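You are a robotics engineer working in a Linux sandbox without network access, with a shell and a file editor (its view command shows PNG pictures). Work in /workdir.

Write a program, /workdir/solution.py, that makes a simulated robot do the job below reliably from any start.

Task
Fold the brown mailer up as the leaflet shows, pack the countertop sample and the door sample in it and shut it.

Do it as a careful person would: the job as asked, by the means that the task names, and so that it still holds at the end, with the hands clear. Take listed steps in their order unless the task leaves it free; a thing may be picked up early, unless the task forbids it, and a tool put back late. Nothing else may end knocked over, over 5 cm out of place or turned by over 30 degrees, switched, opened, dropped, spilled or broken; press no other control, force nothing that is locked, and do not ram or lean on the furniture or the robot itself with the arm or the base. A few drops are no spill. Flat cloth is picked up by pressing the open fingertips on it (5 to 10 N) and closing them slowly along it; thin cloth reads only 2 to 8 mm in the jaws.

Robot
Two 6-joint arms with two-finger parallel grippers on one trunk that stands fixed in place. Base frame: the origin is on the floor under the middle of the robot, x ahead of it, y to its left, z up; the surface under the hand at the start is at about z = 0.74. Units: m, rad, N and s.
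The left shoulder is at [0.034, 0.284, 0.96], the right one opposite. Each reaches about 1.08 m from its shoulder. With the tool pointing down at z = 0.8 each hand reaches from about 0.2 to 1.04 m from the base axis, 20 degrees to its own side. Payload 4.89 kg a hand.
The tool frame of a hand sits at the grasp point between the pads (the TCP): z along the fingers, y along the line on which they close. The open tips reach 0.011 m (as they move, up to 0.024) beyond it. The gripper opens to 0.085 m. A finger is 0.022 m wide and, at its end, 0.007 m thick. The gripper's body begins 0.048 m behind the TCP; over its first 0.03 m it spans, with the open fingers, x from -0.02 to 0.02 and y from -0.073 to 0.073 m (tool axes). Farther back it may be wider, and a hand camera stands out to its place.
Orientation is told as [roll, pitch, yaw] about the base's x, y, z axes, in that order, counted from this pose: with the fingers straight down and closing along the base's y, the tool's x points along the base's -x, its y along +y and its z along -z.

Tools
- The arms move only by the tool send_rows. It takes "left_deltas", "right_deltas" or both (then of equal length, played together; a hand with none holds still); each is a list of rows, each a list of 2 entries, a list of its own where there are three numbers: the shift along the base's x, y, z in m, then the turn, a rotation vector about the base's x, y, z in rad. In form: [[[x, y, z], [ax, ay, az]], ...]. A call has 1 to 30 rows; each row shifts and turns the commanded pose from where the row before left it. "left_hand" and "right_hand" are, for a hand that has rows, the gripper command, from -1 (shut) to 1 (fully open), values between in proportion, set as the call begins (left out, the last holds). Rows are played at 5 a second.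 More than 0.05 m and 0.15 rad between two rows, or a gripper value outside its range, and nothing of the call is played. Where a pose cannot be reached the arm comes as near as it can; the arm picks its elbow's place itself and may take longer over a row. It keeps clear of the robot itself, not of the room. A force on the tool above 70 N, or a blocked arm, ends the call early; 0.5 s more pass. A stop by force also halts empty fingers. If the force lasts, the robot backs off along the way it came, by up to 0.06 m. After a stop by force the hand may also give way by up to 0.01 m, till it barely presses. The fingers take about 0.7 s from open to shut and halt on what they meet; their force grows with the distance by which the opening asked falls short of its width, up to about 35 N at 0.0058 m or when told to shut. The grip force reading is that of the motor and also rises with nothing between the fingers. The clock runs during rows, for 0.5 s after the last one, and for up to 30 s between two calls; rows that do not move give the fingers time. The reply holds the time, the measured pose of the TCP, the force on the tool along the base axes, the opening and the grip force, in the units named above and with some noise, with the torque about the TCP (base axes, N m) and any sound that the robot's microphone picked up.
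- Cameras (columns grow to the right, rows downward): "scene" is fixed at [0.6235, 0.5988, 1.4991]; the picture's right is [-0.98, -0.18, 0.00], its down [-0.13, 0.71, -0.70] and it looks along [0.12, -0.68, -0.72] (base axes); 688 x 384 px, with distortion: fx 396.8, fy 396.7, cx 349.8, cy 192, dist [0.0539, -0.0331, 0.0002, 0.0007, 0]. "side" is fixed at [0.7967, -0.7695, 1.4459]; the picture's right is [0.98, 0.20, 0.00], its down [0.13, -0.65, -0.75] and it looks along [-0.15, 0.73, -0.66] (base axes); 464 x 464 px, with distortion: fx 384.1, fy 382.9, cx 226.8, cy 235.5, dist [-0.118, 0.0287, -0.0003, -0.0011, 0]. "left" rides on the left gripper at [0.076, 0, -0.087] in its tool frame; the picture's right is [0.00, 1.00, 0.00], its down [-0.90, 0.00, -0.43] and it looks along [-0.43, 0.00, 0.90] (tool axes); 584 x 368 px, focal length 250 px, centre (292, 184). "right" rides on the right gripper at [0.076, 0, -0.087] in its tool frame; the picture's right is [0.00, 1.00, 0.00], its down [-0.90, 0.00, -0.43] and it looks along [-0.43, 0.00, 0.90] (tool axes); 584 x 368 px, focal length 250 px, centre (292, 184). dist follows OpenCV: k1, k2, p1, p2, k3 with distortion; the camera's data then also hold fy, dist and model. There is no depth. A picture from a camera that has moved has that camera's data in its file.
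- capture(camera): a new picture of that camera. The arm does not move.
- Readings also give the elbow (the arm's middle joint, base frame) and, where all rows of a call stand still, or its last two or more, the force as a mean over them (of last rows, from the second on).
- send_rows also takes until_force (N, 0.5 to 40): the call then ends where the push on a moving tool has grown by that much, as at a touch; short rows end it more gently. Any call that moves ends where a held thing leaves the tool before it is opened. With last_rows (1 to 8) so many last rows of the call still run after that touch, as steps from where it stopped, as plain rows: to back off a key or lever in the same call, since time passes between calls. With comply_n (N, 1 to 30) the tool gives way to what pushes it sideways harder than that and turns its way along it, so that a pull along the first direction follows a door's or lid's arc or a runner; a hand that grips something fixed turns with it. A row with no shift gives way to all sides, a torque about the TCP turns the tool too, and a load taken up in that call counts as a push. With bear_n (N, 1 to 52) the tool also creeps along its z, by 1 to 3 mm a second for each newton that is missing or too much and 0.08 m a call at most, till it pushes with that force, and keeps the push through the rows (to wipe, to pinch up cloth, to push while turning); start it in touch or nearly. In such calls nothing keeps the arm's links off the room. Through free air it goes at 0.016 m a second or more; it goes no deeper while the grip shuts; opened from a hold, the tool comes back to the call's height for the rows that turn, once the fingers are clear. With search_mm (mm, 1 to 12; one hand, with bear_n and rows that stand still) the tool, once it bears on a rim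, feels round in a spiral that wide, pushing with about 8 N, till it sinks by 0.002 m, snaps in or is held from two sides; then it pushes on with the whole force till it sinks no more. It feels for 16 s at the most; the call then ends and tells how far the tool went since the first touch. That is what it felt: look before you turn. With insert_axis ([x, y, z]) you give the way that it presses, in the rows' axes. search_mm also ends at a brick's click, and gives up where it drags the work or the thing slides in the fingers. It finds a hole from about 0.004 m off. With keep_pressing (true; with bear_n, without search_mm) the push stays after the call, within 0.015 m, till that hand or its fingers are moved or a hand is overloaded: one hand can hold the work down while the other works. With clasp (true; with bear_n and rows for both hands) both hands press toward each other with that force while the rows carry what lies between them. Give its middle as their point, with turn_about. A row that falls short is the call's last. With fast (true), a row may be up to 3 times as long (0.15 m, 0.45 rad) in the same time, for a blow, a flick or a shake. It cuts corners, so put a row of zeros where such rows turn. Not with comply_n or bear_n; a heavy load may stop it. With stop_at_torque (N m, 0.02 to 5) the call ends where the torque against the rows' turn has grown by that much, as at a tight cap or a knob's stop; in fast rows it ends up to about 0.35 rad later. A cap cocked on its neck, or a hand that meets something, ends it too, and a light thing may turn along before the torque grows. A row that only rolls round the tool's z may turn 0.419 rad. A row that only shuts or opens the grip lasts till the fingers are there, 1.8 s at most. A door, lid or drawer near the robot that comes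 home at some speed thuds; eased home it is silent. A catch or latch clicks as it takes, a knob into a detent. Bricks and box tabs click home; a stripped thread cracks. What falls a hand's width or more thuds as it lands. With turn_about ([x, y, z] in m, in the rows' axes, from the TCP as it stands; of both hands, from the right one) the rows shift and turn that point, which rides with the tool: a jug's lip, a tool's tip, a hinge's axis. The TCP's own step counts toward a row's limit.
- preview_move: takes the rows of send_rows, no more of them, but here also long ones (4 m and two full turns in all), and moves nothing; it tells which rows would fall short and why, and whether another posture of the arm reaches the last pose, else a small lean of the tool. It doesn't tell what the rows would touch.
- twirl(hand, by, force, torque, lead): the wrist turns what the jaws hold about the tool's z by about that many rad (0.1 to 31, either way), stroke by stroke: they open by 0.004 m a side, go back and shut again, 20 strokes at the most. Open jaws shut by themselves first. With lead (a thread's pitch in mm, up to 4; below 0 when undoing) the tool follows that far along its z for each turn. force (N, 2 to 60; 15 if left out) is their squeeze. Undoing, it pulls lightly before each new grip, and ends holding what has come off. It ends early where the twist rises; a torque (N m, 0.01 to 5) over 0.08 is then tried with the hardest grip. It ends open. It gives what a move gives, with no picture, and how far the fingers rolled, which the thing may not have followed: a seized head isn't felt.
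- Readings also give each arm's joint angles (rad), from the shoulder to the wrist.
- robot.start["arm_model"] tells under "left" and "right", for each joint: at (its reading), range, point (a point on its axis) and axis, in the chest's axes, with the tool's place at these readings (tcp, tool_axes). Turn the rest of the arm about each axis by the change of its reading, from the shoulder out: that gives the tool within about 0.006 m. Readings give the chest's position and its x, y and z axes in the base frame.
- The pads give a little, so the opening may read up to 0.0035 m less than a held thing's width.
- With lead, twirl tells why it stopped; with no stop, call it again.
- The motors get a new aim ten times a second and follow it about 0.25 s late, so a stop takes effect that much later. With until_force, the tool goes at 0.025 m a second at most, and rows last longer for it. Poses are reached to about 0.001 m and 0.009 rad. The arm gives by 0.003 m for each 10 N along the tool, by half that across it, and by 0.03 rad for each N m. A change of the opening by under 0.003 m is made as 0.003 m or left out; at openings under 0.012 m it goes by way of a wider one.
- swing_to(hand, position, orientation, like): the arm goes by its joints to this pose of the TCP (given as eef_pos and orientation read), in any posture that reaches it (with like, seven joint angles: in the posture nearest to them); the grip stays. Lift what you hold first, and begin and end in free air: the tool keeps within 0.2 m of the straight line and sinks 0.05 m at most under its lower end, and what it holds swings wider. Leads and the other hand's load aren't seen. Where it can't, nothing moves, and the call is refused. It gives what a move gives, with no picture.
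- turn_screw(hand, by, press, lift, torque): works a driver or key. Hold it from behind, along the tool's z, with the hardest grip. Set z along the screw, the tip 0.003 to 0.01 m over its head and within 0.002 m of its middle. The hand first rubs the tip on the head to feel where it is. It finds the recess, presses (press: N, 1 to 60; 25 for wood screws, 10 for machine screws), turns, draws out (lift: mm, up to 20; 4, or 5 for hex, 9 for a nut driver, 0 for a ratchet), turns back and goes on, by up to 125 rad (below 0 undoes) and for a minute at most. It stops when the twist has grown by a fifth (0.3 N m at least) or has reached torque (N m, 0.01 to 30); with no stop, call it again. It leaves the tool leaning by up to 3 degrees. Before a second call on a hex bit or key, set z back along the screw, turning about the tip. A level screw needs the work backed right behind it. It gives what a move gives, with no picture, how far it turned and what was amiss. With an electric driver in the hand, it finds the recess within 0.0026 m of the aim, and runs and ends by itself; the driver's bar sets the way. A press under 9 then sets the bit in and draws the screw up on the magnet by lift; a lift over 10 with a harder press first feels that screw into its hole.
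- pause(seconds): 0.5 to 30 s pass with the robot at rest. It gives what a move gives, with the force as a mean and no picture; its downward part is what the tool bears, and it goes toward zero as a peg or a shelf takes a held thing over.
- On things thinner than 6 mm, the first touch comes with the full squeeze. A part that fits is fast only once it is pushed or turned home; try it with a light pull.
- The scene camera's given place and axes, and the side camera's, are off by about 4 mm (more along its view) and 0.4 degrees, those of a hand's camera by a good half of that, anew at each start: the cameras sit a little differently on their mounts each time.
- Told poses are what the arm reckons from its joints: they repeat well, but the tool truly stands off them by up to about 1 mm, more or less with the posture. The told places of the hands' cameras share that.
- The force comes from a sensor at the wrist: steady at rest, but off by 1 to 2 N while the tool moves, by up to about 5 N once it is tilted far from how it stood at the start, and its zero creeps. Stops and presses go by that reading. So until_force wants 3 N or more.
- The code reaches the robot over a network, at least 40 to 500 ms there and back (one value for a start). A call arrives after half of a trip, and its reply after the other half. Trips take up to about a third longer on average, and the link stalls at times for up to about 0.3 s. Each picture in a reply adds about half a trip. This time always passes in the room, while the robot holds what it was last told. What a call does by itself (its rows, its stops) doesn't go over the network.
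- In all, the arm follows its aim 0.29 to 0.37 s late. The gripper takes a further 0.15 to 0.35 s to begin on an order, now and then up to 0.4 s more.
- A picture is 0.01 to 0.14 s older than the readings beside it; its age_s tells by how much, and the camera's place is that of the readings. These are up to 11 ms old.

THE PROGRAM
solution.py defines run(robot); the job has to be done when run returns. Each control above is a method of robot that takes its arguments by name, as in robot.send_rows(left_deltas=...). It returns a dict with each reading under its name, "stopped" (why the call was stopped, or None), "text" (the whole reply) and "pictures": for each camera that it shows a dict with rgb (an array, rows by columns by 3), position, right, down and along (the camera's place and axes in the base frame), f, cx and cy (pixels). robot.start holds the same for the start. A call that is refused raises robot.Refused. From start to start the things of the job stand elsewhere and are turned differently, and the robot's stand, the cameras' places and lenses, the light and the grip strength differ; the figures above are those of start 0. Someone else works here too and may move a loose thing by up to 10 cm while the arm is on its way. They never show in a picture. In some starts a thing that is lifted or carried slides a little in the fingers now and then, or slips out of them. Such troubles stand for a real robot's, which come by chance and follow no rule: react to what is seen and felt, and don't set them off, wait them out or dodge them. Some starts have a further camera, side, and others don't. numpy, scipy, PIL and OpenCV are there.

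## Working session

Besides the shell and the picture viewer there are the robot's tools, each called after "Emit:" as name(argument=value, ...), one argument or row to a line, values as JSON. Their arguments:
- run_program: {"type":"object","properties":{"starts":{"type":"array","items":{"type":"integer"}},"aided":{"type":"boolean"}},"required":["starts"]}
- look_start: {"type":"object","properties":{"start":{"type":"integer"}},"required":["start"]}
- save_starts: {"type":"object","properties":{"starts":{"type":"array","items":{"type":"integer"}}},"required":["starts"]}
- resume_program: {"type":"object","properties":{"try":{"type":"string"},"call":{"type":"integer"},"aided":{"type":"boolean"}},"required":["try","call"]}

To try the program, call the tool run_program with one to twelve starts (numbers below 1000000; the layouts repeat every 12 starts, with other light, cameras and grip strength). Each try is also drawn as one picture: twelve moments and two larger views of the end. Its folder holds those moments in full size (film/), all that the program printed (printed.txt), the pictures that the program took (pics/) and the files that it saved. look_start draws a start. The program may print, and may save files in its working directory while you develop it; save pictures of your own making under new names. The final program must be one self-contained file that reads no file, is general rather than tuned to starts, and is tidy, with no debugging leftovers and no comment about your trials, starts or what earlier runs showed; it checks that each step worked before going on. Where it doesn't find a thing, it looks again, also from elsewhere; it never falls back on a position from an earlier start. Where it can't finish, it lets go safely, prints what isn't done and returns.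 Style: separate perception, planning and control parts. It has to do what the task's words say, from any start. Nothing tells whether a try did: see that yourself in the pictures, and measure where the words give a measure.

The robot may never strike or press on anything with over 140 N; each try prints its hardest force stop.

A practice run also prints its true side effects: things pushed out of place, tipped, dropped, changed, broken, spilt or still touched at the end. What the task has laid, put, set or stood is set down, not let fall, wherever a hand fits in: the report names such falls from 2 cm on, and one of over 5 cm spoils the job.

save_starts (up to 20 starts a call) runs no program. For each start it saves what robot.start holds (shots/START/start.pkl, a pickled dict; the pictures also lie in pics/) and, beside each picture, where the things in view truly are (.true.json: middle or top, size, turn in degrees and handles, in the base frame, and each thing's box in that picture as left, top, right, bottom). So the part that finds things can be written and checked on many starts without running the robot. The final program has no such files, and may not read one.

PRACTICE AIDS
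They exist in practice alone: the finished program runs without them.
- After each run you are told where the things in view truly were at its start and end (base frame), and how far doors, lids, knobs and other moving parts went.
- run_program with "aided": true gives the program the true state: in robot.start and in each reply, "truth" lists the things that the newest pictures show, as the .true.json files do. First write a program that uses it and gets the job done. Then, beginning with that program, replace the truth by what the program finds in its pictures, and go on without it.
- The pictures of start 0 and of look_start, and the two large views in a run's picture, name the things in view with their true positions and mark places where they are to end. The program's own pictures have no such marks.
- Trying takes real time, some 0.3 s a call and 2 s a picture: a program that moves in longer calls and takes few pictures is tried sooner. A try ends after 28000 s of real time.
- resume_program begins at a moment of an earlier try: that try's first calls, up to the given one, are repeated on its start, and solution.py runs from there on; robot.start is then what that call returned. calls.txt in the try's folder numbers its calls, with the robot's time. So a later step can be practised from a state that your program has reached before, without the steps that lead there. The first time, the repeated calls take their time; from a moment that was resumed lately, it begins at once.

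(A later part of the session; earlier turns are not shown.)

```bash
cd /workdir && cat src/4_control.py
```

```text
# ======================================================================================
# Control
# ======================================================================================

TABLE_HEIGHT = 740
SAFE_HEIGHT = TABLE_HEIGHT + 245


class Arms:
    """Plays tool paths on the robot and keeps track of the commanded poses."""

    def __init__(self, robot):
        self.robot, self.reply = robot, robot.start
        self.aim, self.clicks = {}, 0
        self.carrier, self.trail = None, []
        self.settle(*HANDS)

    def pose(self, hand):
        turn = Rotation.from_euler("xyz", self.reply[hand + "_orientation"]).as_matrix()
        return Pose(vec(*self.reply[hand + "_eef_pos"]) * 1000, turn @ DOWN)

    def force(self, hand):
        return vec(*self.reply[hand + "_wrist_force"])

    def opening(self, hand):
        return self.reply[hand + "_opening"] * 1000

    def joints(self):
        return {hand: np.degrees(self.reply[hand + "_joint angles"]) for hand in HANDS}

    def settle(self, *hands):
        """Count further moves from where the hands are now."""
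        for hand in hands:
            self.aim[hand] = self.pose(hand)

    def picture(self, camera):
        return self.robot.capture(camera=camera)["pictures"][camera]

    def move_both(self, paths, openings=None, step=45, turn=8, **options):
        """Follow {hand: [poses]}; tells whether a touch that was asked for ended the move."""
        rows = path_rows({hand: self.aim[hand] for hand in paths}, paths, step, turn)
        grips = {hand + "_hand": min(2 * opening / FULL_OPENING - 1, 1)
                 for hand, opening in (openings or {}).items()}
        false_alarms = 0
        while rows:
            batch = rows[:30]
            stop = self.send(batch, {**grips, **options})
            made = len(batch)
            if stop:
                self.settle(*paths)
                made = np.argmin([sum(np.linalg.norm(row[hand].p - self.aim[hand].p) for hand in paths)
                                  for row in batch])
            self.watch_load(batch[:made])
            if stop and "left the tool" in stop and false_alarms < 3:
                # Empty fingers that come off the card are reported as losing a load.
                false_alarms += 1
                rest = rows[min(made + 1, len(batch) - 1):]
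                rows = path_rows(self.aim, {hand: [row[hand] for row in rest] for hand in paths}, 45, 8)
            elif stop and "until_force" in options and "force" in stop:
                return True
            elif stop:
                raise Trouble(stop)
            else:
                rows = rows[30:]
        return False

    def send(self, rows, options):
        """Play one call's rows; tells why they were not all made, if so."""
        deltas = {hand + "_deltas": [] for hand in rows[0]}
        for row in rows:
            for hand, pose in row.items():
                last, self.aim[hand] = self.aim[hand], pose
                deltas[hand + "_deltas"].append([((pose.p - last.p) / 1000).tolist(),
                                                 turn_between(last.R, pose.R).tolist()])
        try:
            self.reply = self.robot.send_rows(**deltas, **options)
        except self.robot.Refused as refusal:
            return f"refused: {refusal}"
        lines = self.reply["text"].splitlines()
        self.clicks += sum(line.count("click") for line in lines if line.startswith("heard"))
        return self.reply["stopped"] or next((line for line in lines if "out of reach" in line), None)

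    def watch_load(self, rows):
        """Note the way that a carried sample has come, and whether it is still there."""
        if self.carrier:
            self.trail += [row[self.carrier] for row in rows if self.carrier in row]
            if self.opening(self.carrier) < SAMPLE[1] - 8:
                self.carrier = None
                raise Trouble("the sample has slipped out of the fingers")

    def move(self, hand, *poses, opening=None, **options):
        return self.move_both({hand: poses}, None if opening is None else {hand: opening}, **options)

    def wait(self, hand, rows=3, **options):
        self.move(hand, *[self.aim[hand]] * rows, **options)

    def grip(self, openings):
        self.move_both({hand: [self.aim[hand]] * 3 for hand in openings}, openings)

    def press(self, hand, newtons, direction=-UP, rows=6, **options):
        self.wait(hand, rows, bear_n=newtons, insert_axis=direction.tolist(), **options)
        self.settle(hand)

    def hold_down(self, hand, newtons=35):
        """Pin the work to the table, without a sideways push that would make it creep."""
        before = self.force(hand)
        self.press(hand, newtons, keep_pressing=True)
        for _ in range(3):
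            sideways = (self.force(hand) - before) * (1, 1, 0)
            if np.linalg.norm(sideways) < 2:
                break
            eased = self.aim[hand]
            self.move(hand, *[Pose(eased.p + 0.3 * sideways, eased.R)] * 3, bear_n=newtons,
                      keep_pressing=True, insert_axis=[0, 0, -1])
            self.settle(hand)
        if self.force(hand)[2] - before[2] < newtons / 2:
            raise Trouble("nothing was there to hold down")

    def lift_off(self, hand, height=15):
        """End a press; the robot's own aim lies about a centimetre under the tool."""
        self.settle(hand)
        self.move(hand, raised(self.aim[hand], height + 10), step=8)
        self.settle(hand)


def set_down(arms, pose, leeway=14):
    """Lower the carried sample till it rests, let go and draw the fingers up."""
    hand = arms.carrier
    if arms.move(hand, raised(pose, 0.5), step=5, until_force=9) and arms.pose(hand).p[2] > pose.p[2] + leeway:
        raise Trouble("something is in the sample's way")
    arms.carrier = None
    arms.grip({hand: SAMPLE[1] + 8})
    arms.move(hand, raised(arms.aim[hand], 40), step=20)


def put_back(arms):
    """Return the carried sample the way it came; failing that, set it down where it is."""
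    hand, (origin, *way) = arms.carrier, arms.trail
    with suppress(Trouble):
        arms.move(hand, *way[:0:-1], raised(origin, 14), step=25)
    if arms.carrier:
        set_down(arms, raised(arms.aim[hand], origin.p[2] - arms.aim[hand].p[2]), np.inf)


def back_away(arms):
    """From wherever a step broke off, get both hands empty and into free air."""
    arms.settle(*HANDS)
    with suppress(Trouble):
        if arms.carrier:
            put_back(arms)
    for hand in HANDS:
        with suppress(Trouble):
            if 1.2 < arms.opening(hand) < SAMPLE[1] + 5 and hand != arms.carrier:
                arms.grip({hand: arms.opening(hand) + 10})
    for (distance, step), hand in itertools.product(((25, 10), (60, 20)), HANDS):
        with suppress(Trouble):
            arms.settle(hand)
            if arms.aim[hand].p[2] < SAFE_HEIGHT:
                arms.move(hand, backed_off(arms.aim[hand], distance), step=step)
    for hand in HANDS:
        with suppress(Trouble):
            arms.move(hand, raised(arms.aim[hand], max(0, SAFE_HEIGHT - 40 - arms.aim[hand].p[2])))


class Skills:
    """The hand work on the mailer.  Each skill starts and ends with the hands in free air."""

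    def __init__(self, arms, table):
        self.arms, self.table = arms, table

    def shift(self, box, hand, u, v, z, **options):
        self.arms.move(hand, box.shifted(self.arms.aim[hand], u, v, z), **options)

    def stand_aside(self, hand, *places):
        """Park the idle hand well to its own side of the places where the other one works."""
        y = SIDE[hand] * (260 + max(SIDE[hand] * place[1] for place in places))
        self.arms.move(hand, Pose(vec(560, y, self.table.frame.origin[2] + 290), DOWN))

    def pinch_card(self, *hands):
        self.arms.grip({hand: 0 for hand in hands})
        if not all(1.2 < self.arms.opening(hand) < 7 for hand in hands):
            raise Trouble("the fingers missed the card")

    # ---- Moving the flat blank ----

    def slide_blank(self, stroke):
        arms = self.arms
        arms.move_both(stroke.above, {hand: 0 for hand in HANDS})
        arms.move_both({hand: [raised(poses[0], 14)] for hand, poses in stroke.down.items()}, step=25)
        if arms.move_both(stroke.down, step=4, until_force=6):
            raise Trouble("a finger came down on something")
        arms.move_both({hand: poses[:1] for hand, poses in stroke.along.items()}, step=4)
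        arms.move_both(stroke.along, step=11, turn=3)
        arms.move_both({hand: poses[:1] for hand, poses in stroke.away.items()}, step=4)
        arms.move_both({hand: poses[1:] for hand, poses in stroke.away.items()})

    # ---- Front and back wall ----

    @staticmethod
    def behind_wall(box, end, angle, radius, v, R):
        """Fingertips on the outer face of the back (end 1) or front (end -1) wall."""
        along, normal = vec(end * cos(angle), 0, sin(angle)), vec(end * sin(angle), 0, -cos(angle))
        return box.tips_against(vec(end * HALF_U, v, CARD / 2) + radius * along, normal, R)

    def raise_back(self, box):
        """Tip the blank over the table's edge, get a finger under the lid and swing it up."""
        arms, scoop = self.arms, pointing(-88, 20, -90)

        def press(u, z):
            return box.tips_over(u, -10, z, pointing(0, np.interp(u, (-108, 3), (60, 50))), FULL_OPENING)

        arms.move_both({"right": [press(-108, 60), press(-108, 8)],
                        "left": [box.tips_over(265, 130, 130, scoop), box.tips_over(270, 110, 36, scoop)]},
                       {"right": FULL_OPENING, "left": 0})
        arms.move("right", press(-108, CARD - 0.345 * (edge_u(self.table, box, -10) + 113)), step=4)
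        arms.move("left", box.tips_over(265, 52, 36, scoop), step=20)
        arms.move("right", press(-108, 15), step=5)
        arms.move("right", press(3, 30), step=30)
        arms.move("right", press(3, 4), step=8)
        arms.hold_down("right")
        arms.move("left", *[self.behind_wall(box, 1, a, 208, 52, scoop) for a in np.linspace(20, 125, 18)])
        arms.move("left", *[self.behind_wall(box, 1, a, 208, 52, scoop) for a in np.linspace(125, 45, 10)])
        self.shift(box, "left", 0, 130, 40)
        arms.lift_off("right", 40)

    def raise_front(self, box):
        """Lift the overhanging front wall from below."""
        arms, R = self.arms, pointing(-25, 56)

        def hold(z):
            return box.tips_over(24, 47, z, DOWN, 80)

        arms.move_both({"right": [box.tips_over(-140, -130, 150, pointing(0, 75)), box.tips_over(-155, -62, 40, R)],
                        "left": [box.shifted(hold(120), -25, 40, 0), hold(30)]}, {"left": 80, "right": 0})
        arms.move("left", hold(4), step=10)
        arms.hold_down("left")
        arms.move("right", box.tips_over(-142, -62, -20, R), box.tips_over(-128, -68, -28, R), step=20)
        arms.move("right", *[self.behind_wall(box, -1, a, 48, -68, R) for a in np.linspace(0, 105, 7)])
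        arms.move("right", *[self.behind_wall(box, -1, a, 48, -68, R) for a in np.linspace(90, 30, 3)])
        self.shift(box, "right", -15, -20, 70)
        arms.lift_off("left", 15)
        self.shift(box, "left", -15, 40, 80)

    def crease_wall(self, box, end):
        """Bend the back or front wall far over, so that it springs back to about upright."""
        arms, hand = self.arms, "left" if end > 0 else "right"
        holder = OTHER[hand]

        def hold(z):
            return box.tips_over(12, -end * 192, z, rx(end * 12) @ rz(end * 90) @ DOWN, 76)

        def at(angle, radius=54):
            if end > 0:
                R = pointing(-135, np.interp(angle, (70, 130), (24, 65)), -90)
            else:
                R = pointing(-25, np.interp(angle, (60, 130), (53, 60)))
            return self.behind_wall(box, end, angle, radius, 35 if end > 0 else 15, R)

        if end > 0:
            way_in = [box.tips_over(20, 220, 150, pointing(-90, 55, -90)),
                      box.tips_over(100, 215, 90, pointing(-110, 45, -90)), box.shifted(at(43, 50), 20, 120, 15)]
        else:
            way_in = [box.tips_over(-125, -90, 130, pointing(-10, 68)), box.shifted(at(35), -15, 0, 10)]
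        first = 43 if end > 0 else 35
        arms.move_both({holder: [hold(90)], hand: way_in[:1]}, {holder: 76, hand: 0})
        arms.move(holder, hold(4), step=25)
        arms.hold_down(holder)
        arms.move(hand, *way_in[1:], at(first, 50))
        arms.move(hand, *[at(angle) for angle in np.linspace(first, 138, 6)])
        inward = vec(-end * sin(30), 0, -cos(30))
        for newtons in (30, 34):
            arms.press(hand, newtons, box.axes @ inward, rows=8)
        if end > 0:
            # The lid's weight pulls the back wall outward, so it is bent a little further.
            arms.move(hand, *[box.shifted(arms.aim[hand], *inward * 3.5)] * 3)
        arms.move(hand, at(125, 52), step=15)
        arms.settle(hand)
        arms.move(hand, *[at(angle, 50) for angle in np.linspace(120, 70, 4)])
        if end > 0:
            arms.move(hand, box.shifted(at(70, 50), 15, 130, 20), *way_in[1::-1])
        else:
            arms.move(hand, box.shifted(at(70, 50), -20, 0, 10), way_in[0])
        arms.lift_off(holder, 15)
        self.shift(box, holder, -20, 0, 110)

    def straighten_back(self, box):
        """Nudge the back wall upright by the wing; a worked crease stays where it is put."""
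        def at(angle):
            return self.behind_wall(box, 1, angle, 130, 105, pointing(-125, 30, -90))

        self.arms.move("left", box.tips_over(40, 235, 170, pointing(-100, 50, -90)),
                       box.shifted(at(58), -20, 95, 0), box.shifted(at(58), 0, 70, 0), at(58), opening=0)
        self.arms.move("left", at(70), at(82))
        self.arms.move("left", at(94), step=8)
        self.arms.move("left", at(80), box.shifted(at(80), 0, 75, 0),
                       box.tips_over(40, 235, 170, pointing(-100, 50, -90)))

    # ---- Ears and side walls ----

    def pin_base(self, box, worker):
        """The other hand stands on the base, away from the side that is worked on."""
        arms, holder, side, R = self.arms, OTHER[worker], SIDE[worker], ry(-10) @ DOWN

        def hold(u, v, z):
            return box.tips_over(u, -side * v, z, R, 34)

        arms.move_both({worker: [box.tips_over(-15, side * 190, 110, pointing(-side * 90, 50, -side * 90))],
                        holder: [hold(-20, 70, 140)]}, {worker: 0, holder: 34})
        arms.move(holder, hold(-12, 33, 100), hold(0, 33, 40))
        arms.move(holder, hold(5, 33, 4), step=15)
        arms.hold_down(holder)

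    def unpin_base(self, box, worker):
        holder = OTHER[worker]
        self.arms.lift_off(holder)
        above = box.shifted(self.arms.aim[holder], -15, 0, 80)
        self.arms.move(holder, above, box.shifted(above, 0, 0, 10), box.shifted(above, -10, -SIDE[worker] * 110, 40))

    def fold_ear(self, box, hand, end):
        """Sweep an ear round till it lies on its wall; it springs back to about square."""
        side, wall = SIDE[hand], box.folds[WALLS[end]]
        up, inward = vec(end * cos(wall), 0, sin(wall)), vec(-end * sin(wall), 0, cos(wall))
        outward = vec(0, side, 0)

        def at(angle):
            azimuth = -side * (90 + end * np.interp(angle, (0, 60, 130), (15, 0, -15)))
            point = (vec(end * HALF_U, side * 94, CARD / 2) + 24 * up
                     + 40 * (cos(angle) * outward + sin(angle) * inward))
            return box.tips_against(point, sin(angle) * outward - cos(angle) * inward,
                                    pointing(azimuth, 45, -side * 90))

        first = min(-45, box.folds[f"{hand} {EARS[end]}"] - 27)
        self.arms.move(hand, box.shifted(at(first), 0, side * 30, 60), at(first))
        self.arms.move(hand, *[at(a) for a in np.r_[np.linspace(first, 100, 11), np.linspace(110, 175, 11)]])
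        self.arms.move(hand, *[at(a) for a in np.linspace(175, 75, 6)], box.shifted(at(75), 0, side * 45, 25))

    def roll_side(self, box, hand):
        """Lift the side flap with one finger, then wrap it over the ears between both."""
        arms, side, opening = self.arms, SIDE[hand], 46

        def upper_finger(u, v, z, R):
            toward = R[:, 1] * (1 if R[1, 1] * side < 0 else -1)
            return box.tips_at(vec(u, side * v, z) - toward * (opening + FINGER_THICKNESS) / 2, R, opening)

        def lift(angle):
            R = pointing(-side * np.interp(angle, (35, 80), (72, 90)), np.interp(angle, (60, 90), (22, 15)),
                         -side * 90)
            radius = np.interp(angle, (0, 90), (117, 112))
            u = np.interp(angle, (35, 85), (edge_u(self.table, box, side * 225) - 26, -3))
            return upper_finger(u, HALF_V + radius * cos(angle) + 4 * sin(angle),
                                CARD / 2 + radius * sin(angle) - 4 * cos(angle), R)

        def wrap_over(v, z, least_dip=15):
            dip = max(least_dip, np.degrees(np.arcsin(np.clip((102 - v) / 49.5, 0, 1))))
            return upper_finger(-3, v, z, pointing(-side * 90, dip, -side * 90))

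        arc = [wrap_over(*place) for place in ((93, 111), (85, 108), (77, 102), (70, 96), (65, 89), (61, 81),
                                               (58, 70), (56, 60), (54, 50), (53, 36))]
        # The base stays pinned till the upper finger bears on the wall.
        if box.folds[hand + " inner wall"] < 30:
            arms.move(hand, box.shifted(lift(-10), 0, side * 36, 120), opening=opening)
            arms.move(hand, box.shifted(lift(-10), 0, side * 36, 0))
            arms.move(hand, lift(-10), step=20)
            arms.move(hand, *[lift(angle) for angle in np.linspace(0, 88, 9)])
            pinned, free = arc[:6], arc[6:]
        else:
            # A wall that was rolled before and has sprung open is caught from the side.
            arms.move(hand, wrap_over(150, 150, 22), opening=opening)
            arms.move(hand, wrap_over(150, 88, 22), wrap_over(100, 90, 22), step=15)
            pinned, free = [wrap_over(84, 96)] + arc[2:9], arc[9:]
        arms.move(hand, *pinned, turn=5)
        self.unpin_base(box, hand)
        arms.move(hand, *free, step=8, turn=5)

    def squeeze_side(self, box, hand):
        """Close the fingers on the rolled wall while they go down, so its tabs dip into their slots."""
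        def astride(v, z, width):
            return box.tips_at((0, SIDE[hand] * v, z), DOWN, width)

        arms = self.arms
        arms.move(hand, astride(79, 24, 46), step=10)
        for v, z, width in ((82, 22, 36), (88, 20, 24), (92, 18, 16), (94, 7, 0)):
            arms.move(hand, astride(v, z, width), opening=width, step=2)
        gripped = 6 < arms.opening(hand) < 14
        if gripped:
            arms.press(hand, 30, rows=10)
        # Opened wide, the fingers cannot lift the mailer by a wall that springs open.
        arms.grip({hand: FULL_OPENING})
        arms.settle(hand)
        self.shift(box, hand, 0, 0, 100)
        arms.settle(hand)
        if not gripped:
            raise Trouble("the side wall was not between the fingers")

    def seat_tabs(self, box, hand):
        """Press on the wall's top till its tabs are fully home."""
        def over(z):
            return box.tips_at((5, SIDE[hand] * 92, z), DOWN)

        self.arms.move(hand, over(110), opening=0)
        self.arms.move(hand, over(72), step=10)
        self.arms.press(hand, 25, rows=10)
        self.arms.lift_off(hand, 25)

    def slide_box(self, box, goal):
        """Take the mailer by its front wall, slide it and set the front and back wall upright."""
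        def astride(place, wall, radius):
            return place.tips_at((-HALF_U - radius * cos(wall), 0, CARD / 2 + radius * sin(wall)),
                                 ry(wall - 90) @ rz(90) @ DOWN)

        arms, wall = self.arms, box.folds["front wall"]
        self.stand_aside("left", box.origin, goal.origin)
        arms.move("right", astride(box, wall, 130), astride(box, wall, 85), opening=36)
        arms.move("right", astride(box, wall, 30), step=25)
        self.pinch_card("right")
        arms.move("right", astride(goal, 90, 30), step=15, turn=3)
        if box.folds["back wall"] < 82:
            self.straighten_back(goal)
        arms.grip({"right": 24})
        arms.move("right", astride(goal, 90, 120))

    # ---- Lid ----

    @staticmethod
    def lid_frame(lid):
        """The lid's hinge and axes: x its outer normal, z from the hinge to the flap."""
        return Pose(vec(HALF_U + 0.5, 0, WALL + CARD / 2), ry(-lid))

    def flap_frame(self, lid, flap):
        hinge, axes = self.lid_frame(lid)
        return Pose(hinge + axes[:, 2] * LID, ry(-lid - flap))

    @staticmethod
    def lid_tilt(box):
        return box.folds["lid"] + box.folds["back wall"] - 90

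    def crease_flap(self, box):
        """Bend the tuck flap over in the nearer hand while the other holds the box."""
        arms, lid, start = self.arms, self.lid_tilt(box), box.folds["tuck flap"]
        hand = "left" if box.origin[1] > 60 else "right"
        holder, side = OTHER[hand], SIDE[hand]

        def hold(v, z):
            return box.tips_over(-10, -side * v, z, rx(side * 25) @ DOWN)

        def at(flap):
            hinge, axes = self.flap_frame(lid, flap)
            return box.tips_at(hinge + axes @ vec(0, side * 20, 16), axes @ rz(-side * 90) @ DOWN)

        above = backed_off(at(start), 65)
        arms.move_both({hand: [box.shifted(above, -80, side * 30, 0), above], holder: [hold(150, 150), hold(97, 85)]},
                       {hand: 40, holder: 0})
        arms.move(holder, hold(97, 70), step=8)
        arms.hold_down(holder, 12)
        arms.move(hand, at(start), step=25)
        self.pinch_card(hand)
        arms.move(hand, *[at(flap) for flap in np.linspace(start, 84, 12)[1:]])
        arms.move(hand, *[at(flap) for flap in np.linspace(84, 45, 6)[1:]])
        arms.grip({hand: 25})
        arms.move(hand, backed_off(at(45), 60), step=20)
        arms.lift_off(holder, 30)

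    def on_wing(self, box, hand, wing, lid):
        side, (hinge, axes) = SIDE[hand], self.lid_frame(lid)
        swing = rz(side * wing)
        return box.tips_at(hinge + axes @ (vec(0, side * 86.5, 70) + swing @ vec(0, side * 33, 0)),
                           axes @ swing @ rx(-side * 26) @ rz(-side * 90) @ DOWN)

    def fold_wings(self, box):
        """Take both wings, turn them in and bring the lid down till they dip into the box."""
        arms, lid = self.arms, self.lid_tilt(box)
        first = {hand: box.folds[hand + " wing"] for hand in HANDS}

        def both(stages, back=0):
            return {hand: [backed_off(self.on_wing(box, hand, first[hand] + share * (92 - first[hand]), tilt), back)
                           for share, tilt in stages] for hand in HANDS}

        arms.move_both({hand: [box.shifted(poses[0], -90, 0, 20)] for hand, poses in both([(0, lid)], 60).items()},
                       {hand: 40 for hand in HANDS})
        arms.move_both(both([(0, lid)], 58), step=25)
        arms.move_both(both([(0, lid)]), step=25)
        self.pinch_card(*HANDS)
        arms.move_both(both([(share, lid) for share in np.linspace(0, 1, 13)[1:]]))
        arms.move_both(both([(1, tilt) for tilt in np.linspace(lid, 45, 8)[1:]]))

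    def leave_wing(self, box, hand):
        at = self.on_wing(box, hand, 90, 45)
        self.arms.move(hand, at, at, at, opening=18)
        self.arms.move(hand, backed_off(at, 50), step=20)
        self.shift(box, hand, 0, SIDE[hand] * 100, 10)

    def astride_crease(self, box, lid, flap, reach):
        """Pose and opening with one fingertip on the lid and the other on the flap."""
        hinge, axes = self.lid_frame(lid)
        on_lid = hinge + axes @ vec(CARD / 2, -25, LID - 50)
        hinge, axes = self.flap_frame(lid, flap)
        on_flap = hinge + axes @ vec(CARD / 2, -25, reach)
        opening, y = np.linalg.norm(on_flap - on_lid), unit(on_flap - on_lid)
        z = vec(-y[2], 0, y[0])
        return box.tips_at((on_lid + on_flap) / 2, np.c_[np.cross(y, z), y, z], opening), opening

    def tuck_flap(self, box, holding_wings):
        """Fold the flap in under the lid and lower both till the flap is behind the front wall."""
        arms = self.arms
        if holding_wings:
            self.leave_wing(box, "right")
        pose, opening = self.astride_crease(box, 45, 50, 38)
        arms.move("right", box.tips_over(-50, -170, 200, pointing(30, 70, -40), opening), backed_off(pose, 40),
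                  opening=opening)
        arms.move("right", pose, step=15)
        if holding_wings:
            self.leave_wing(box, "left")
        R = pointing(-115, 40, -90)
        fence = box.tips_against(vec(HALF_U + 1, -5, 25), vec(1, 0, 0), R)
        arms.move("left", box.tips_over(-20, 220, 170, pointing(-100, 50, -90)), box.tips_over(100, 200, 90, R),
                  box.shifted(fence, 34, 90, 20), box.shifted(fence, 24, 0, 0), opening=0)
        arms.move("left", fence, step=10)
        for stage in ((47, 62, 38), (49, 76, 38), (51, 90, 38), (54, 104, 37), (55, 115, 34), (61, 115, 34),
                      (66, 113, 34), (70, 108, 34)):
            pose, opening = self.astride_crease(box, *stage)
            before = arms.force("right")
            arms.move("right", pose, opening=opening, step=4, turn=2.3)
            if np.linalg.norm(arms.force("right") - before) > 15:
                raise Trouble("the flap caught on something")
        arms.grip({"right": min(opening + 20, FULL_OPENING)})
        self.shift(box, "right", -5, 0, 60)
        arms.move("left", box.shifted(fence, 24, 0, 0), box.shifted(fence, 34, 90, 20), box.tips_over(100, 200, 110, R))

    def press_lid(self, box):
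        def at(lid):
            hinge, axes = self.lid_frame(lid)
            return box.tips_against(hinge + axes[:, 2] * 100, axes[:, 0], pointing(0, 80))

        first = min(self.lid_tilt(box) - 5, 80)
        self.stand_aside("left", box.origin)
        self.arms.move("right", raised(at(first), 50), opening=0)
        self.arms.move("right", at(first), step=20)
        if self.arms.move("right", *[at(lid) for lid in np.linspace(first, 88, 5)[1:]], step=5, until_force=18):
            raise Trouble("the lid does not go down")
        self.arms.press("right", 12, rows=8)
        self.arms.lift_off("right", 30)

    # ---- Samples ----

    def grip_sample(self, hand, pose):
        arms = self.arms
        arms.move(hand, raised(pose, 50), raised(pose, 26), opening=GRASP_OPENING, step=25)
        if arms.move(hand, pose, step=5, until_force=8) and arms.pose(hand).p[2] > pose.p[2] + 5:
            raise Trouble("a finger came down on something")
        arms.grip({hand: 0})
        if abs(arms.opening(hand) - SAMPLE[1] + 1) > 4:
            raise Trouble("the fingers missed the sample")

    def lift_sample(self, hand):
        arms = self.arms
        arms.carrier, arms.trail = hand, [arms.aim[hand]]
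        arms.move(hand, raised(arms.aim[hand], 14), step=12)

    def push_aside(self, box, sample):
        """Push a sample in the box against the nearer side wall, to make room for the next."""
        v = box.local(sample.origin)[1]

        def at(across, z):
            return box.tips_at((0, np.sign(v) * across, z), ry(-13) @ DOWN)

        self.stand_aside("left", box.origin)
        self.arms.move("right", box.shifted(at(abs(v) - 46, 100), -15, 0, 0), at(abs(v) - 46, 50), opening=0)
        self.arms.move("right", at(abs(v) - 46, 10), step=20)
        self.arms.move("right", at(22, 10), step=8)
        self.arms.move("right", at(10, 12), at(10, 12), box.shifted(at(10, 100), -15, 0, 0))
```

```bash
cd /workdir && cat src/5_job.py && cat dev/aid.py
```

```text
# ======================================================================================
# The job
# ======================================================================================

SQUARE = {name: 90.0 for name in PANELS if name.endswith(("wall", "top", "ear"))}


class Job:
    """Does the steps in the leaflet's order and looks after each whether it worked."""

    def __init__(self, robot):
        self.robot, self.arms, self.reach = robot, Arms(robot), Reach(robot.start)
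        self.mounts = {hand: np.zeros(6) for hand in HANDS}
        self.box = self.table = self.skills = None
        self.samples, self.packed, self.views = {}, set(), []

    # ---- Looking ----

    def view(self, hand):
        """A picture from a hand at rest; its moves count anew from here."""
        self.arms.settle(hand)
        return View(self.arms.picture(hand), self.mounts[hand], self.arms.pose(hand), self.arms.opening(hand))

    def views_from(self, poses):
        self.arms.move_both({hand: [pose] * 2 for hand, pose in poses.items()}, {hand: FULL_OPENING for hand in poses})
        return [self.view(hand) for hand in poses]

    def look(self, expected=None, **sight):
        """Find the mailer anew; expected gives the creases that have just been worked."""
        frame = Frame(self.box.world(BLANK_MIDDLE) - self.table.frame.axes @ BLANK_MIDDLE, self.table.frame.yaw)
        self.views = self.views_from({hand: view_pose(frame, hand, **sight) for hand in HANDS})
        self.box = self.read_mailer(self.views, self.box, expected or {})

    def read_mailer(self, views, before, expected):
        box, fit = read_mailer(views, before, expected)
        if share_supported(fit) < 0.62 and max(box.folds.values()) < 20:
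            box, fit = spot_blank(views, before.origin[2])
        if share_supported(fit) < 0.5:
            raise Trouble("the mailer is not to be seen")
        return box

    def find_blank(self):
        for x, y in ((540, 30), (640, 200), (640, -170)):
            views = self.views_from({hand: Pose(vec(x, y + side * 220, TABLE_HEIGHT + 340), ry(-8) @ DOWN)
                                     for hand, side in SIDE.items()})
            blank, fit = spot_blank(views, TABLE_HEIGHT)
            if share_supported(fit) > 0.42:
                return blank, views
        raise Trouble("the flat mailer was not found")

    def feel_table(self, blank):
        """The height of the table top as each hand feels it through the blank."""
        arms, middle, felt = self.arms, Frame(blank.world((15, 0, 0)), 0), {}
        arms.move_both({hand: [middle.tips_at((0, side * 105, z), DOWN) for z in (60, 14)]
                        for hand, side in SIDE.items()}, {hand: 0 for hand in HANDS})
        for hand in HANDS:
            if arms.move(hand, raised(arms.aim[hand], -35), step=2.5, until_force=5):
                felt[hand] = arms.pose(hand).p[2] - tip_length(0) - CARD
        for hand in HANDS:
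            arms.lift_off(hand, 20)
        if len(felt) < 2:
            raise Trouble("the table was not felt")
        return felt

    def survey_once(self):
        blank, views = self.find_blank()
        felt = self.feel_table(blank)
        height = np.mean(list(felt.values()))
        x, y, _ = blank.world(BLANK_MIDDLE)
        frame = Frame((min(x, 720) - 50, y, height), 0)
        views += self.views_from({hand: view_pose(frame, hand) for hand in HANDS})
        for roll, apart in ((-80, 170), (80, 210)):
            views += self.views_from({hand: Pose(frame.world((50, side * apart, 310)), rz(side * roll) @ DOWN)
                                      for hand, side in SIDE.items()})
        box, _ = calibrate(views, self.mounts, Mailer((*blank.origin[:2], height), blank.yaw))
        edge = find_table_edge(views[4:], box)
        first, last = (refine_mailer(pair, box, {}, 0.01)[1] for pair in (views[:2], views[-2:]))
        if edge is None or min(share_supported(first), share_supported(last)) < 0.55:
            raise Trouble("the pictures of the blank and the table do not agree")
        self.box, self.samples = box, samples_on_table(views, edge, box)
        for poses in search_poses(edge, box):
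            if len(self.samples) < len(SAMPLE_PLATES):
                self.samples = {**samples_on_table(self.views_from(poses), edge, box), **self.samples}
        if len(self.samples) < len(SAMPLE_PLATES):
            raise Trouble("not both samples are to be seen")
        self.table = map_table(views, edge, box, self.samples.values(),
                               {hand: z - height for hand, z in felt.items()})
        self.skills = Skills(self.arms, self.table)

    def survey(self):
        """Find the blank, the table and the samples, and calibrate the cameras on the way."""
        if not any(self.attempt("survey the table", self.survey_once) for _ in range(3)):
            raise Trouble("could not make out the mailer and the samples on the table")

    def on_table(self, views):
        found = samples_on_table(views, self.table.frame, self.box, self.table.free)
        return {name: sample for name, sample in found.items() if name not in self.packed}

    def find_sample(self, name):
        """Search the table for a sample from several places."""
        for poses in search_poses(self.table.frame, self.box):
            found = self.on_table(self.views_from(poses))
            if name in found:
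                self.samples[name] = found[name]
                return
        raise Trouble(f"the {name} was not found")

    def follow_samples(self, views):
        """Note where the samples on the table are now, as someone may nudge them; gives those seen."""
        seen = {name: sample for name, sample in self.on_table(views).items()
                if name in self.samples and apart(sample, self.samples[name]) < 140}
        self.samples.update(seen)
        return seen

    def look_inside(self, name):
        """Note what lies in the box: the sample packed earlier, if any, and perhaps the named one."""
        self.look()
        inside = samples_inside(self.views, self.box)
        self.packed.discard(name)
        for other in self.packed if inside else ():
            inside.sort(key=lambda sample: apart(sample, self.samples[other]))
            self.samples[other] = inside.pop(0)
        if inside:
            self.packed.add(name)
            self.samples[name] = inside[0]

    # ---- Trying ----

    def attempt(self, what, work, *arguments):
        """Do a piece of work; if it breaks off, get the hands free and tell so."""
        try:
            work(*arguments)
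        except Trouble as trouble:
            print(f"{what}: {trouble}")
            back_away(self.arms)
            return False
        return True

    def step(self, what, work, expected, done, if_broken_off=None, **sight):
        """Work on the mailer and look, again and again till the look shows it done."""
        for _ in range(3):
            finished = self.attempt(what, work)
            self.look(expected if finished else if_broken_off or expected, **sight)
            if done(self.box.folds):
                return
        raise Trouble(f"could not {what}")

    # ---- Samples ----

    def detour(self, pose, height):
        """Poses that lead from beside the box round the standing wing to a place on the table."""
        box = self.box
        if box.folds["back wall"] < 20:
            return [Pose(vec(*pose.p[:2], box.origin[2] + height), pose.R)] * 2
        u, v, _ = box.local(pose.p)
        wide = np.sign(v) * max(abs(v), 225)
        return [Pose(box.world((-30, np.sign(v) * 215, height)), box.axes @ ry(-13) @ DOWN),
                Pose(box.world((u, wide, height)), pose.R)]

    def grasp_for(self, name):
        others = [sample for other, sample in self.samples.items() if other != name]
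        return plan_grasp(self.reach, self.arms.joints(), self.table, self.box, self.samples[name], others)

    def see_closely(self, name, hand):
        """Place a sample anew from the hand that hovers over it; forget it if it isn't there."""
        views = [self.view(hand)]
        if name in self.packed:
            for sample in samples_inside(views, self.box):
                if apart(sample, self.samples[name]) < 20:
                    self.samples[name] = sample
        elif name not in self.follow_samples(views):
            del self.samples[name]

    def pick(self, name):
        """Look at a sample from close by, take it and lift it a little; gives the grasp."""
        arms = self.arms
        for _ in range(4):
            if name not in self.samples:
                self.find_sample(name)
                self.look()
            grasp = self.grasp_for(name)
            if grasp is None:
                raise Trouble(f"there is no room to grip the {name}")
            hand, hover = grasp.hand, backed_off(grasp.pose, HOVER)
            self.skills.stand_aside(OTHER[hand], self.box.origin, hover.p)
            arms.move(hand, *self.detour(hover, 170), hover, hover, opening=FULL_OPENING)
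            self.see_closely(name, hand)
            closer = self.grasp_for(name) if name in self.samples else None
            if closer and closer.hand == hand and np.linalg.norm(closer.pose.p - grasp.pose.p) < 25:
                return self.take(name, closer)
            arms.move(hand, *self.detour(hover, 170)[::-1])
        raise Trouble(f"the {name} could not be taken")

    def take(self, name, grasp):
        """Grip a sample, see how it sits between the fingers and lift it."""
        arms, hand = self.arms, grasp.hand
        del self.samples[name]
        self.packed.discard(name)
        arms.move(hand, raised(grasp.pose, 70))
        self.skills.grip_sample(hand, grasp.pose)
        view, tool = self.view(hand), arms.pose(hand)
        offset = gripped_offset(view, name, lying_place(grasp.held, tool))
        if abs(offset) > 22:
            raise Trouble(f"the {name} is gripped too far from its middle")
        held = slipped(grasp.held, (offset if abs(offset) > 8 else 0, 0, 0))
        self.skills.lift_sample(hand)
        return grasp._replace(held=held, pattern=top_patterns(view, tool, [held])[0])

    def check_hold(self, grasp):
        """The grasp as it is now; the sample may have slid in the fingers."""
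        self.arms.wait(grasp.hand, 1)
        slip = slip_of(self.view(grasp.hand), self.arms.pose(grasp.hand), grasp.held, grasp.pattern)
        if (np.abs(slip) > (20, 10, 20)).any():
            raise Trouble("the sample does not sit well in the fingers")
        return grasp._replace(held=slipped(grasp.held, slip)) if (np.abs(slip) > (3, 6, 4)).any() else grasp

    def park(self, name, avoid):
        """Move a sample to a free place on the table."""
        grasp = self.pick(name)
        hand, others = grasp.hand, list(self.samples.values())
        origin = lying_place(grasp.held, grasp.pose)
        for place in parking_places(self.table, avoid, origin, others)[:40]:
            pose = carrying(grasp.held, place)
            if (room_at(self.table, pose, self.box, others) > 5
                    and self.reach.allows(self.arms.joints(), {hand: [raised(pose, 32), pose]})):
                break
        else:
            raise Trouble(f"there is no free place for the {name}")
        way = np.linspace(origin.origin, place.origin)
        height = 32 if any(np.linalg.norm(way - other.origin, axis=1).min() < 120 for other in others) else 14
        self.arms.move(hand, raised(grasp.pose, height), raised(pose, height), step=25)
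        set_down(self.arms, carrying(self.check_hold(grasp).held, place))
        self.arms.move(hand, raised(pose, 130))
        self.samples[name] = place

    def put_in(self, name):
        """Carry a sample over the side wall and set it down beside what is in the box."""
        reseating = name in self.packed
        grasp = self.pick(name)
        arms, box, hand = self.arms, self.box, grasp.hand
        taken = [box.local(self.samples[other].origin)[1] for other in self.packed]
        place = Frame(box.world((2, -23 * (np.sign(taken[0]) if taken else SIDE[hand]), CARD)), box.yaw)

        def at(u, v, z):
            pose = carrying(grasp.held, place)
            return box.shifted(pose, u, 0 if v is None else v - box.local(pose.p)[1], z)

        if not reseating:
            side = np.sign(box.local(grasp.pose.p)[1])
            _, out = self.detour(grasp.pose, grasp.pose.p[2] - box.origin[2] + 32)
            arms.move(hand, raised(grasp.pose, 32), out, at(-14, side * 215, 30), step=30)
            grasp = self.check_hold(grasp)
            arms.move(hand, at(-14, side * 175, 82), at(-14, None, 82), at(0, None, 78), step=25)
            grasp = self.check_hold(grasp)
        arms.move(hand, at(0, None, 14 if reseating else 72), step=10)
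        set_down(arms, at(0, None, 0))
        self.skills.shift(box, hand, -15, 0, 70)

    # ---- The leaflet's steps ----

    def clear_and_slide(self, goal):
        """Take the samples out of the blank's way, or else make the next stroke."""
        avoid = keep_out(self.table, [self.box] + blank_route(self.table, self.box, goal))
        for name in SAMPLE_PLATES:
            if name not in self.samples:
                self.find_sample(name)
        in_the_way = samples_on(self.table, avoid, self.samples)
        if in_the_way:
            self.park(min(in_the_way, key=lambda name: self.grasp_for(name) is None), avoid)
            return
        stroke = plan_slide(self.reach, self.arms.joints(), self.table, self.box, goal)
        if stroke is None:
            raise Trouble("the blank's corners are out of reach")
        self.skills.slide_blank(stroke)
        self.box = stroke.end

    def lay_out(self):
        """Bring the flat blank to the work place and have the room round it free."""
        goal = work_place(self.table, self.box)
        for _ in range(16):
            if ((np.abs(off_place(goal, self.box)) < (4, 20, 1.5)).all()
                    and not samples_on(self.table, keep_out(self.table, [goal]), self.samples)):
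                return
            self.attempt("lay the blank out", self.clear_and_slide, goal)
            self.look()
            self.follow_samples(self.views)
        raise Trouble("could not bring the blank to the table's edge")

    def raise_walls(self):
        skills = self.skills

        def raise_back():
            if self.box.folds["back wall"] < 15:
                self.lay_out()
            skills.raise_back(self.box)

        self.step("raise the back wall", raise_back,
                  {"back wall": 56, "lid": 0}, lambda folds: folds["back wall"] > 46)
        self.step("raise the front wall", lambda: skills.raise_front(self.box),
                  {"front wall": 48}, lambda folds: folds["front wall"] > 38)
        for end, wall in WALLS.items():
            self.step(f"crease the {wall}", lambda: skills.crease_wall(self.box, end),
                      {wall: 86, **{f"{hand} {EARS[end]}": -20 for hand in HANDS}},
                      lambda folds: folds[wall] >= 76)

    def fold_ears(self, hand):
        ears = {end: f"{hand} {ear}" for end, ear in EARS.items()}

        def work():
            self.skills.pin_base(self.box, hand)
            for end, ear in ears.items():
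                if self.box.folds[ear] < 72:
                    self.skills.fold_ear(self.box, hand, end)
            self.skills.unpin_base(self.box, hand)

        self.step(f"fold the {hand} ears", work,
                  {**{ear: 87 for ear in ears.values()}, **{wall: 73 for wall in WALLS.values()}},
                  lambda folds: min(folds[ear] for ear in ears.values()) >= 72)

    def square_up(self, goal, tolerance):
        """Have the mailer at a place with its front and back wall upright."""
        def done(folds):
            return ((np.abs(off_place(goal, self.box)) < tolerance).all()
                    and min(folds[wall] for wall in WALLS.values()) > 76)

        def work():
            self.skills.slide_box(self.box, goal)
            self.box = Mailer(goal.origin, goal.yaw, self.box.folds)

        if not done(self.box.folds):
            self.step("square the mailer up", work, {wall: 85 for wall in WALLS.values()}, done)

    def roll_side(self, hand):
        """Wrap a side wall over its ears; it is fast once both its tabs have clicked."""
        skills, clicks = self.skills, self.arms.clicks
        outer, top, inner = (f"{hand} {name}" for name in ("outer wall", "wall top", "inner wall"))

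        def work():
            self.square_up(work_place(self.table, self.box), (5, 25, 2.5))
            skills.pin_base(self.box, hand)
            skills.roll_side(self.box, hand)
            skills.squeeze_side(self.box, hand)
            skills.seat_tabs(self.box, hand)
            if self.arms.clicks < clicks + 2:
                raise Trouble("the tabs did not click")

        def done(folds):
            return folds[outer] > 82 and folds[top] + folds[inner] > 145 and self.arms.clicks >= clicks + 2

        self.step(f"roll the {hand} side wall in", work,
                  {name: 90 for name in SQUARE if not name.startswith(OTHER[hand])}, done,
                  if_broken_off={outer: 51, top: 42, inner: 64})
        self.box = self.box.folded({name: 90 for name in SQUARE if name.startswith(hand)})

    def draw_in(self):
        """Slide the box fully onto the table."""
        edge = self.table.frame
        u, v = max(90, 650 - edge.origin[0]), edge.local(self.box.origin)[1]
        self.square_up(Frame(edge.world((u, v, 0)), edge.yaw), (20, 30, 5))

    def pack_sample(self, name):
        """A sample that has slipped into the box is set down anew, if the fingers fit beside it."""
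        for _ in range(5):
            set_down = self.attempt(f"pack the {name}", self.put_in, name)
            self.look_inside(name)
            if name in self.packed and (set_down or self.grasp_for(name) is None):
                return
        raise Trouble(f"could not pack the {name}")

    def pack(self):
        first, second = sorted(SAMPLE_PLATES, key=lambda name: name in self.samples and not self.grasp_for(name))
        self.pack_sample(first)
        for _ in range(3):
            if abs(self.box.local(self.samples[first].origin)[1]) < 49:
                self.attempt("make room in the box", self.skills.push_aside, self.box, self.samples[first])
                self.look_inside(second)
        self.pack_sample(second)

    def shut(self):
        skills, tall = self.skills, {"target": (20, 0, 100), "distance": 380, "pitch": 22}
        self.look({"lid": 0, "tuck flap": 0, "left wing": 0, "right wing": 0}, **tall)
        self.step("crease the tuck flap", lambda: skills.crease_flap(self.box),
                  {"tuck flap": 42, "lid": 0}, lambda folds: folds["tuck flap"] > 27, **tall)

        def wings_in(folds):
            return min(folds[hand + " wing"] for hand in HANDS) > 75 and folds["lid"] > 35

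        def tuck():
            holding = not wings_in(self.box.folds)
            if holding:
                skills.fold_wings(self.box)
            skills.tuck_flap(self.box, holding)

        self.step("tuck the wings and the flap in", tuck,
                  {"lid": 66, "tuck flap": 103, "left wing": 89, "right wing": 89},
                  lambda folds: wings_in(folds) and folds["lid"] > 61 and folds["lid"] + folds["tuck flap"] > 160)
        self.box = self.box.folded({hand + " wing": 89 for hand in HANDS})
        self.step("shut the lid", lambda: skills.press_lid(self.box), {"lid": 90, "tuck flap": 89},
                  lambda folds: folds["lid"] + folds["back wall"] > 175 and folds["tuck flap"] > 75)

    def stages(self):
        return [("find the mailer", self.survey),
                ("lay the blank at the table's edge", self.lay_out),
                ("raise the front and back wall", self.raise_walls),
                ("fold the right ears", lambda: self.fold_ears("right")),
                ("fold the left ears", lambda: self.fold_ears("left")),
                ("roll the left side", lambda: self.roll_side("left")),
                ("roll the right side", lambda: self.roll_side("right")),
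                ("slide the box onto the table", self.draw_in),
                ("pack the samples", self.pack),
                ("shut the lid", self.shut)]

    def run(self):
        stages = self.stages()
        for k, (_, stage) in enumerate(stages):
            try:
                stage()
            except Trouble as trouble:
                back_away(self.arms)
                print(f"Stopped: {trouble}.")
                print("Not done: " + "; ".join(name for name, _ in stages[k:]) + ".")
                return
        print("The mailer is folded, packed and shut.")


def run(robot):
    Job(robot).run()


# ---- practice only: logging, recording, truth ----
import pickle as _pk, sys as _sys, zlib as _zl, base64 as _b64, traceback as _tb, time as _time
np.set_printoptions(precision=1, suppress=True, linewidth=250)
_log = open('log.txt', 'w'); _truth = {}; _now = {}
_print = print
def say(*a): _log.write(' '.join(str(x) for x in a) + '\n'); _log.flush()
def print(*a): _print(*a); say('!!', *a)
_SH = {'left': 'L', 'right': 'R', 'front': 'F', 'back': 'B', 'inner': 'i', 'outer': 'o', 'wall': 'w', 'top': 't', 'ear': 'e', 'wing': 'wg', 'tuck': ''}
def _short(n): return ''.join(_SH.get(w, w) for w in n.split())
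def _key(n): return 'brown mailer' + ('' if n == 'base' else ' ' + n.replace('wing', 'lid wing'))
def _true_folds(): return {n: _truth[_key(n)]['now'] for n in PANELS if 'now' in _truth.get(_key(n), {})}
def _true_box():
    m = _truth.get('brown mailer')
    return m and Mailer((*vec(*m['centre'][:2]) * 1000, 740), m['yaw'] + 90, _true_folds())
def _fmt(f): return ' '.join('%s=%.0f' % (_short(n), a) for n, a in f.items() if abs(a) >= 1.5)

class Logged:
    def __init__(s, robot):
        s.r, s.Refused, s.start, s.n, s.job, s.last, s.pos = robot, robot.Refused, robot.start, FIRST_CALL, None, {}, {}
        if 'left_eef_pos' not in s.start: s.start = robot.pause(seconds=0.5); s.n += 1
        s.note(robot.start); s.note(s.start)
    def note(s, r):
        t = r.get('truth') or []
        _now.clear(); _now.update({x['name']: x for x in (t.get('things', []) if isinstance(t, dict) else t)}); _truth.update(_now)
    def where(s):
        f, names = _sys._getframe(2), []
        while f:
            if isinstance(f.f_locals.get('self'), (Skills, Job)) and f.f_code.co_name not in ('shift', 'views_from', 'view'): return f.f_code.co_name
            f = f.f_back
    def capture(s, camera):
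        r = s.r.capture(camera=camera); s.n += 1; s.note(r); pic = r['pictures'][camera]; a = s.job.arms
        d = {k: v for k, v in pic.items() if k != 'rgb'}; d['png'] = cv2.imencode('.png', np.ascontiguousarray(pic['rgb']))[1].tobytes()
        with open('rec.pkl', 'ab') as f:
            _pk.dump(dict(tag=s.where(), call=s.n, hand=camera, pic=d, pose=tuple(a.pose(camera)) if camera in HANDS else None, truth=dict(_truth), now=list(_now),
                          opening=a.opening(camera) if camera in HANDS else 0, mount=s.job.mounts.get(camera, np.zeros(6)).copy()), f)
        return r
    def __getattr__(s, name):
        def call(**a):
            r = getattr(s.r, name)(**a); s.n += 1; s.note(r); box = s.job.box or Frame((0, 0, 740), 0); out = []
            for h in HANDS:
                if h + '_deltas' in a or name != 'send_rows':
                    out.append('%s %s F%s o%.0f' % (h[0], box.local(vec(*r[h + '_eef_pos']) * 1000).round().astype(int), (vec(*r[h + '_wrist_force']) @ box.axes).round().astype(int), r[h + '_opening'] * 1000))
            f = _true_folds(); ch = {n: v for n, v in f.items() if abs(v - s.last.get(n, 0)) >= 2}; s.last.update(ch); mv = []
            for n, t in _now.items():
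                if 'centre' in t and 'moves' not in t:
                    p = vec(*vec(*t['centre']) * 1000, t.get('yaw', 0), t.get('tilt', 0))
                    if n in s.pos and np.abs(p - s.pos[n]).max() >= 2: mv.append('%s@%s' % (n.split()[0], p.round().astype(int)))
                    if n not in s.pos or np.abs(p - s.pos[n]).max() >= 2: s.pos[n] = p
            heard = [l for l in r['text'].splitlines() if l.startswith('heard')]
            say(' '.join(('%d %.0fs %s: %s | %s %s %s %s' % (s.n, r['time'], s.where(), ' '.join(out), ' '.join('%s=%.0f' % (_short(n), v) for n, v in ch.items()), ' '.join(mv), ' '.join(heard), 'STOP ' + r['stopped'][:60] if r['stopped'] else '')).split()).replace('[ ', '['))
            return r
        return call

class Practice(Job):
    def __init__(self, robot):
        robot = Logged(robot); robot.job = self
        if STATE: robot.start = {**_pk.loads(_zl.decompress(_b64.b64decode(STATE)))['start'], **robot.start}
        super().__init__(robot); self.first = 0
        if STATE:
            d = _pk.loads(_zl.decompress(_b64.b64decode(STATE))); self.first = d['stage']
            self.box = Mailer(*d['box']); self.mounts = d['mounts']; self.samples = {n: Frame(*f) for n, f in d['samples'].items()}
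            self.table = Table(Frame(*d['frame']), d['free'], d['room'].astype(float), d['touch']); self.skills = Skills(self.arms, self.table)
            self.packed = set(d.get('packed', ()))
    def save(self, k):
        if not self.table: return
        st = {a: self.robot.start[a] for a in ('arm_model', 'chest position', 'chest axes')}; t = self.table
        with open('state.pkl', 'ab') as f:
            _pk.dump(dict(stage=k, call=self.robot.n, start=st, box=(tuple(self.box.origin), self.box.yaw, self.box.folds), mounts=self.mounts, samples={n: (tuple(f.origin), f.yaw) for n, f in self.samples.items()},
                          packed=list(self.packed),
                          frame=(tuple(t.frame.origin), t.frame.yaw), free=t.free, room=np.minimum(t.room, 250).astype(np.uint8), touch=t.touch), f)
    def read_mailer(self, views, guess, expected, *more):
        t0 = _time.process_time(); true = _true_box()
        with open('looks.pkl', 'ab') as f: _pk.dump(dict(call=self.robot.n, before=(tuple(guess.origin), guess.yaw, guess.folds), expected=expected), f)
        try: box = super().read_mailer(views, guess, expected, *more)
        except Trouble as e:
            if not (USE_TRUTH and true): raise
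            say('   read failed', e); box = guess.folded(expected)
        say('   LOOK %.1fs' % (_time.process_time() - t0), box.origin[:2], '%.1f' % box.yaw, _fmt(box.folds))
        if true:
            say('   err', true.local(box.origin)[:2], '%.1f' % wrap(box.yaw - true.yaw), ' '.join('%s=%.0f(%.0f)' % (_short(n), a, true.folds[n]) for n, a in box.folds.items() if abs(a - true.folds[n]) > 4))
            if USE_TRUTH:
                good = np.linalg.norm(true.local(box.origin)[:2]) < 2.5 and abs(wrap(box.yaw - true.yaw)) < 1.2
                return Mailer((*(box if good else true).origin[:2], guess.origin[2]), (box if good else true).yaw, true.folds)
        return box
    def held_err(self, grasp, tag):
        tool = self.arms.pose(grasp.hand); t = min((_now[n] for n in SAMPLE_PLATES if n in _now), key=lambda t: np.linalg.norm(vec(*t['centre']) * 1000 - tool.p), default=None)
        say('   HELD', tag, t and ((vec(*t['centre']) * 1000 - tool.p) @ tool.R - grasp.held.p) @ grasp.held.R - UP * 9.5, t and t.get('tilt'))
    def take(self, name, grasp):
        g = super().take(name, grasp); self.held_err(g, 'take %s err' % ((g.held.p - grasp.held.p) @ g.held.R)[0].round(1)); return g
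    def check_hold(self, grasp):
        g = super().check_hold(grasp); self.held_err(g, 'same err' if g is grasp else 'SLIP %s err' % ((g.held.p - grasp.held.p) @ grasp.held.R)); return g
    def look_inside(self, name):
        super().look_inside(name); say('   INSIDE', self.packed, {n[:4]: (self.box.local(f.origin)[:2], round(wrap(f.yaw - self.box.yaw, 180))) for n, f in self.samples.items()})
    def stages(self):
        def wrapped(k, name, stage):
            def go():
                say('==', k, name, 'from call', self.robot.n); self.save(k); stage()
                if k == 0: say('   box', self.box.origin, self.box.yaw, 'edge', self.table.frame.origin, self.table.frame.yaw, self.table.touch, {n: (f.origin[:2], round(f.yaw)) for n, f in self.samples.items()}, 'span', free_span(self.table, self.box))
                if k == LAST_STAGE: self.save(k + 1)
            return name, go
        return [wrapped(k, *s) for k, s in enumerate(super().stages())][self.first:LAST_STAGE + 1]

def run(robot):
    try: Practice(robot).run()
    except Exception: say(_tb.format_exc()); raise
```

```bash
cd /workdir && ./mk && python3 dev/dry.py 036_start3 | tail -5; ls runs | tail -5
```

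```text
put_in            14s arms  168 lgrip-w2    own   98 body  179 table   45 ik 0.000 dq 0.07 el 115  r:Rwt=5#208 r:Riw=4#208 r:coun=12#208 r:door=0#207
tuck_flap         23s arms   47 grip-grip   own   77 body   90 table   32 ik 0.000 dq 0.25 el 136  l:Bw=0#239 l:door=18#239
Stopped: could not shut the lid.
Not done: shut the lid.
calls 274 robot time 534 cpu 9
048_start63
048_start66
048_start68
048_start69
048_start71
```

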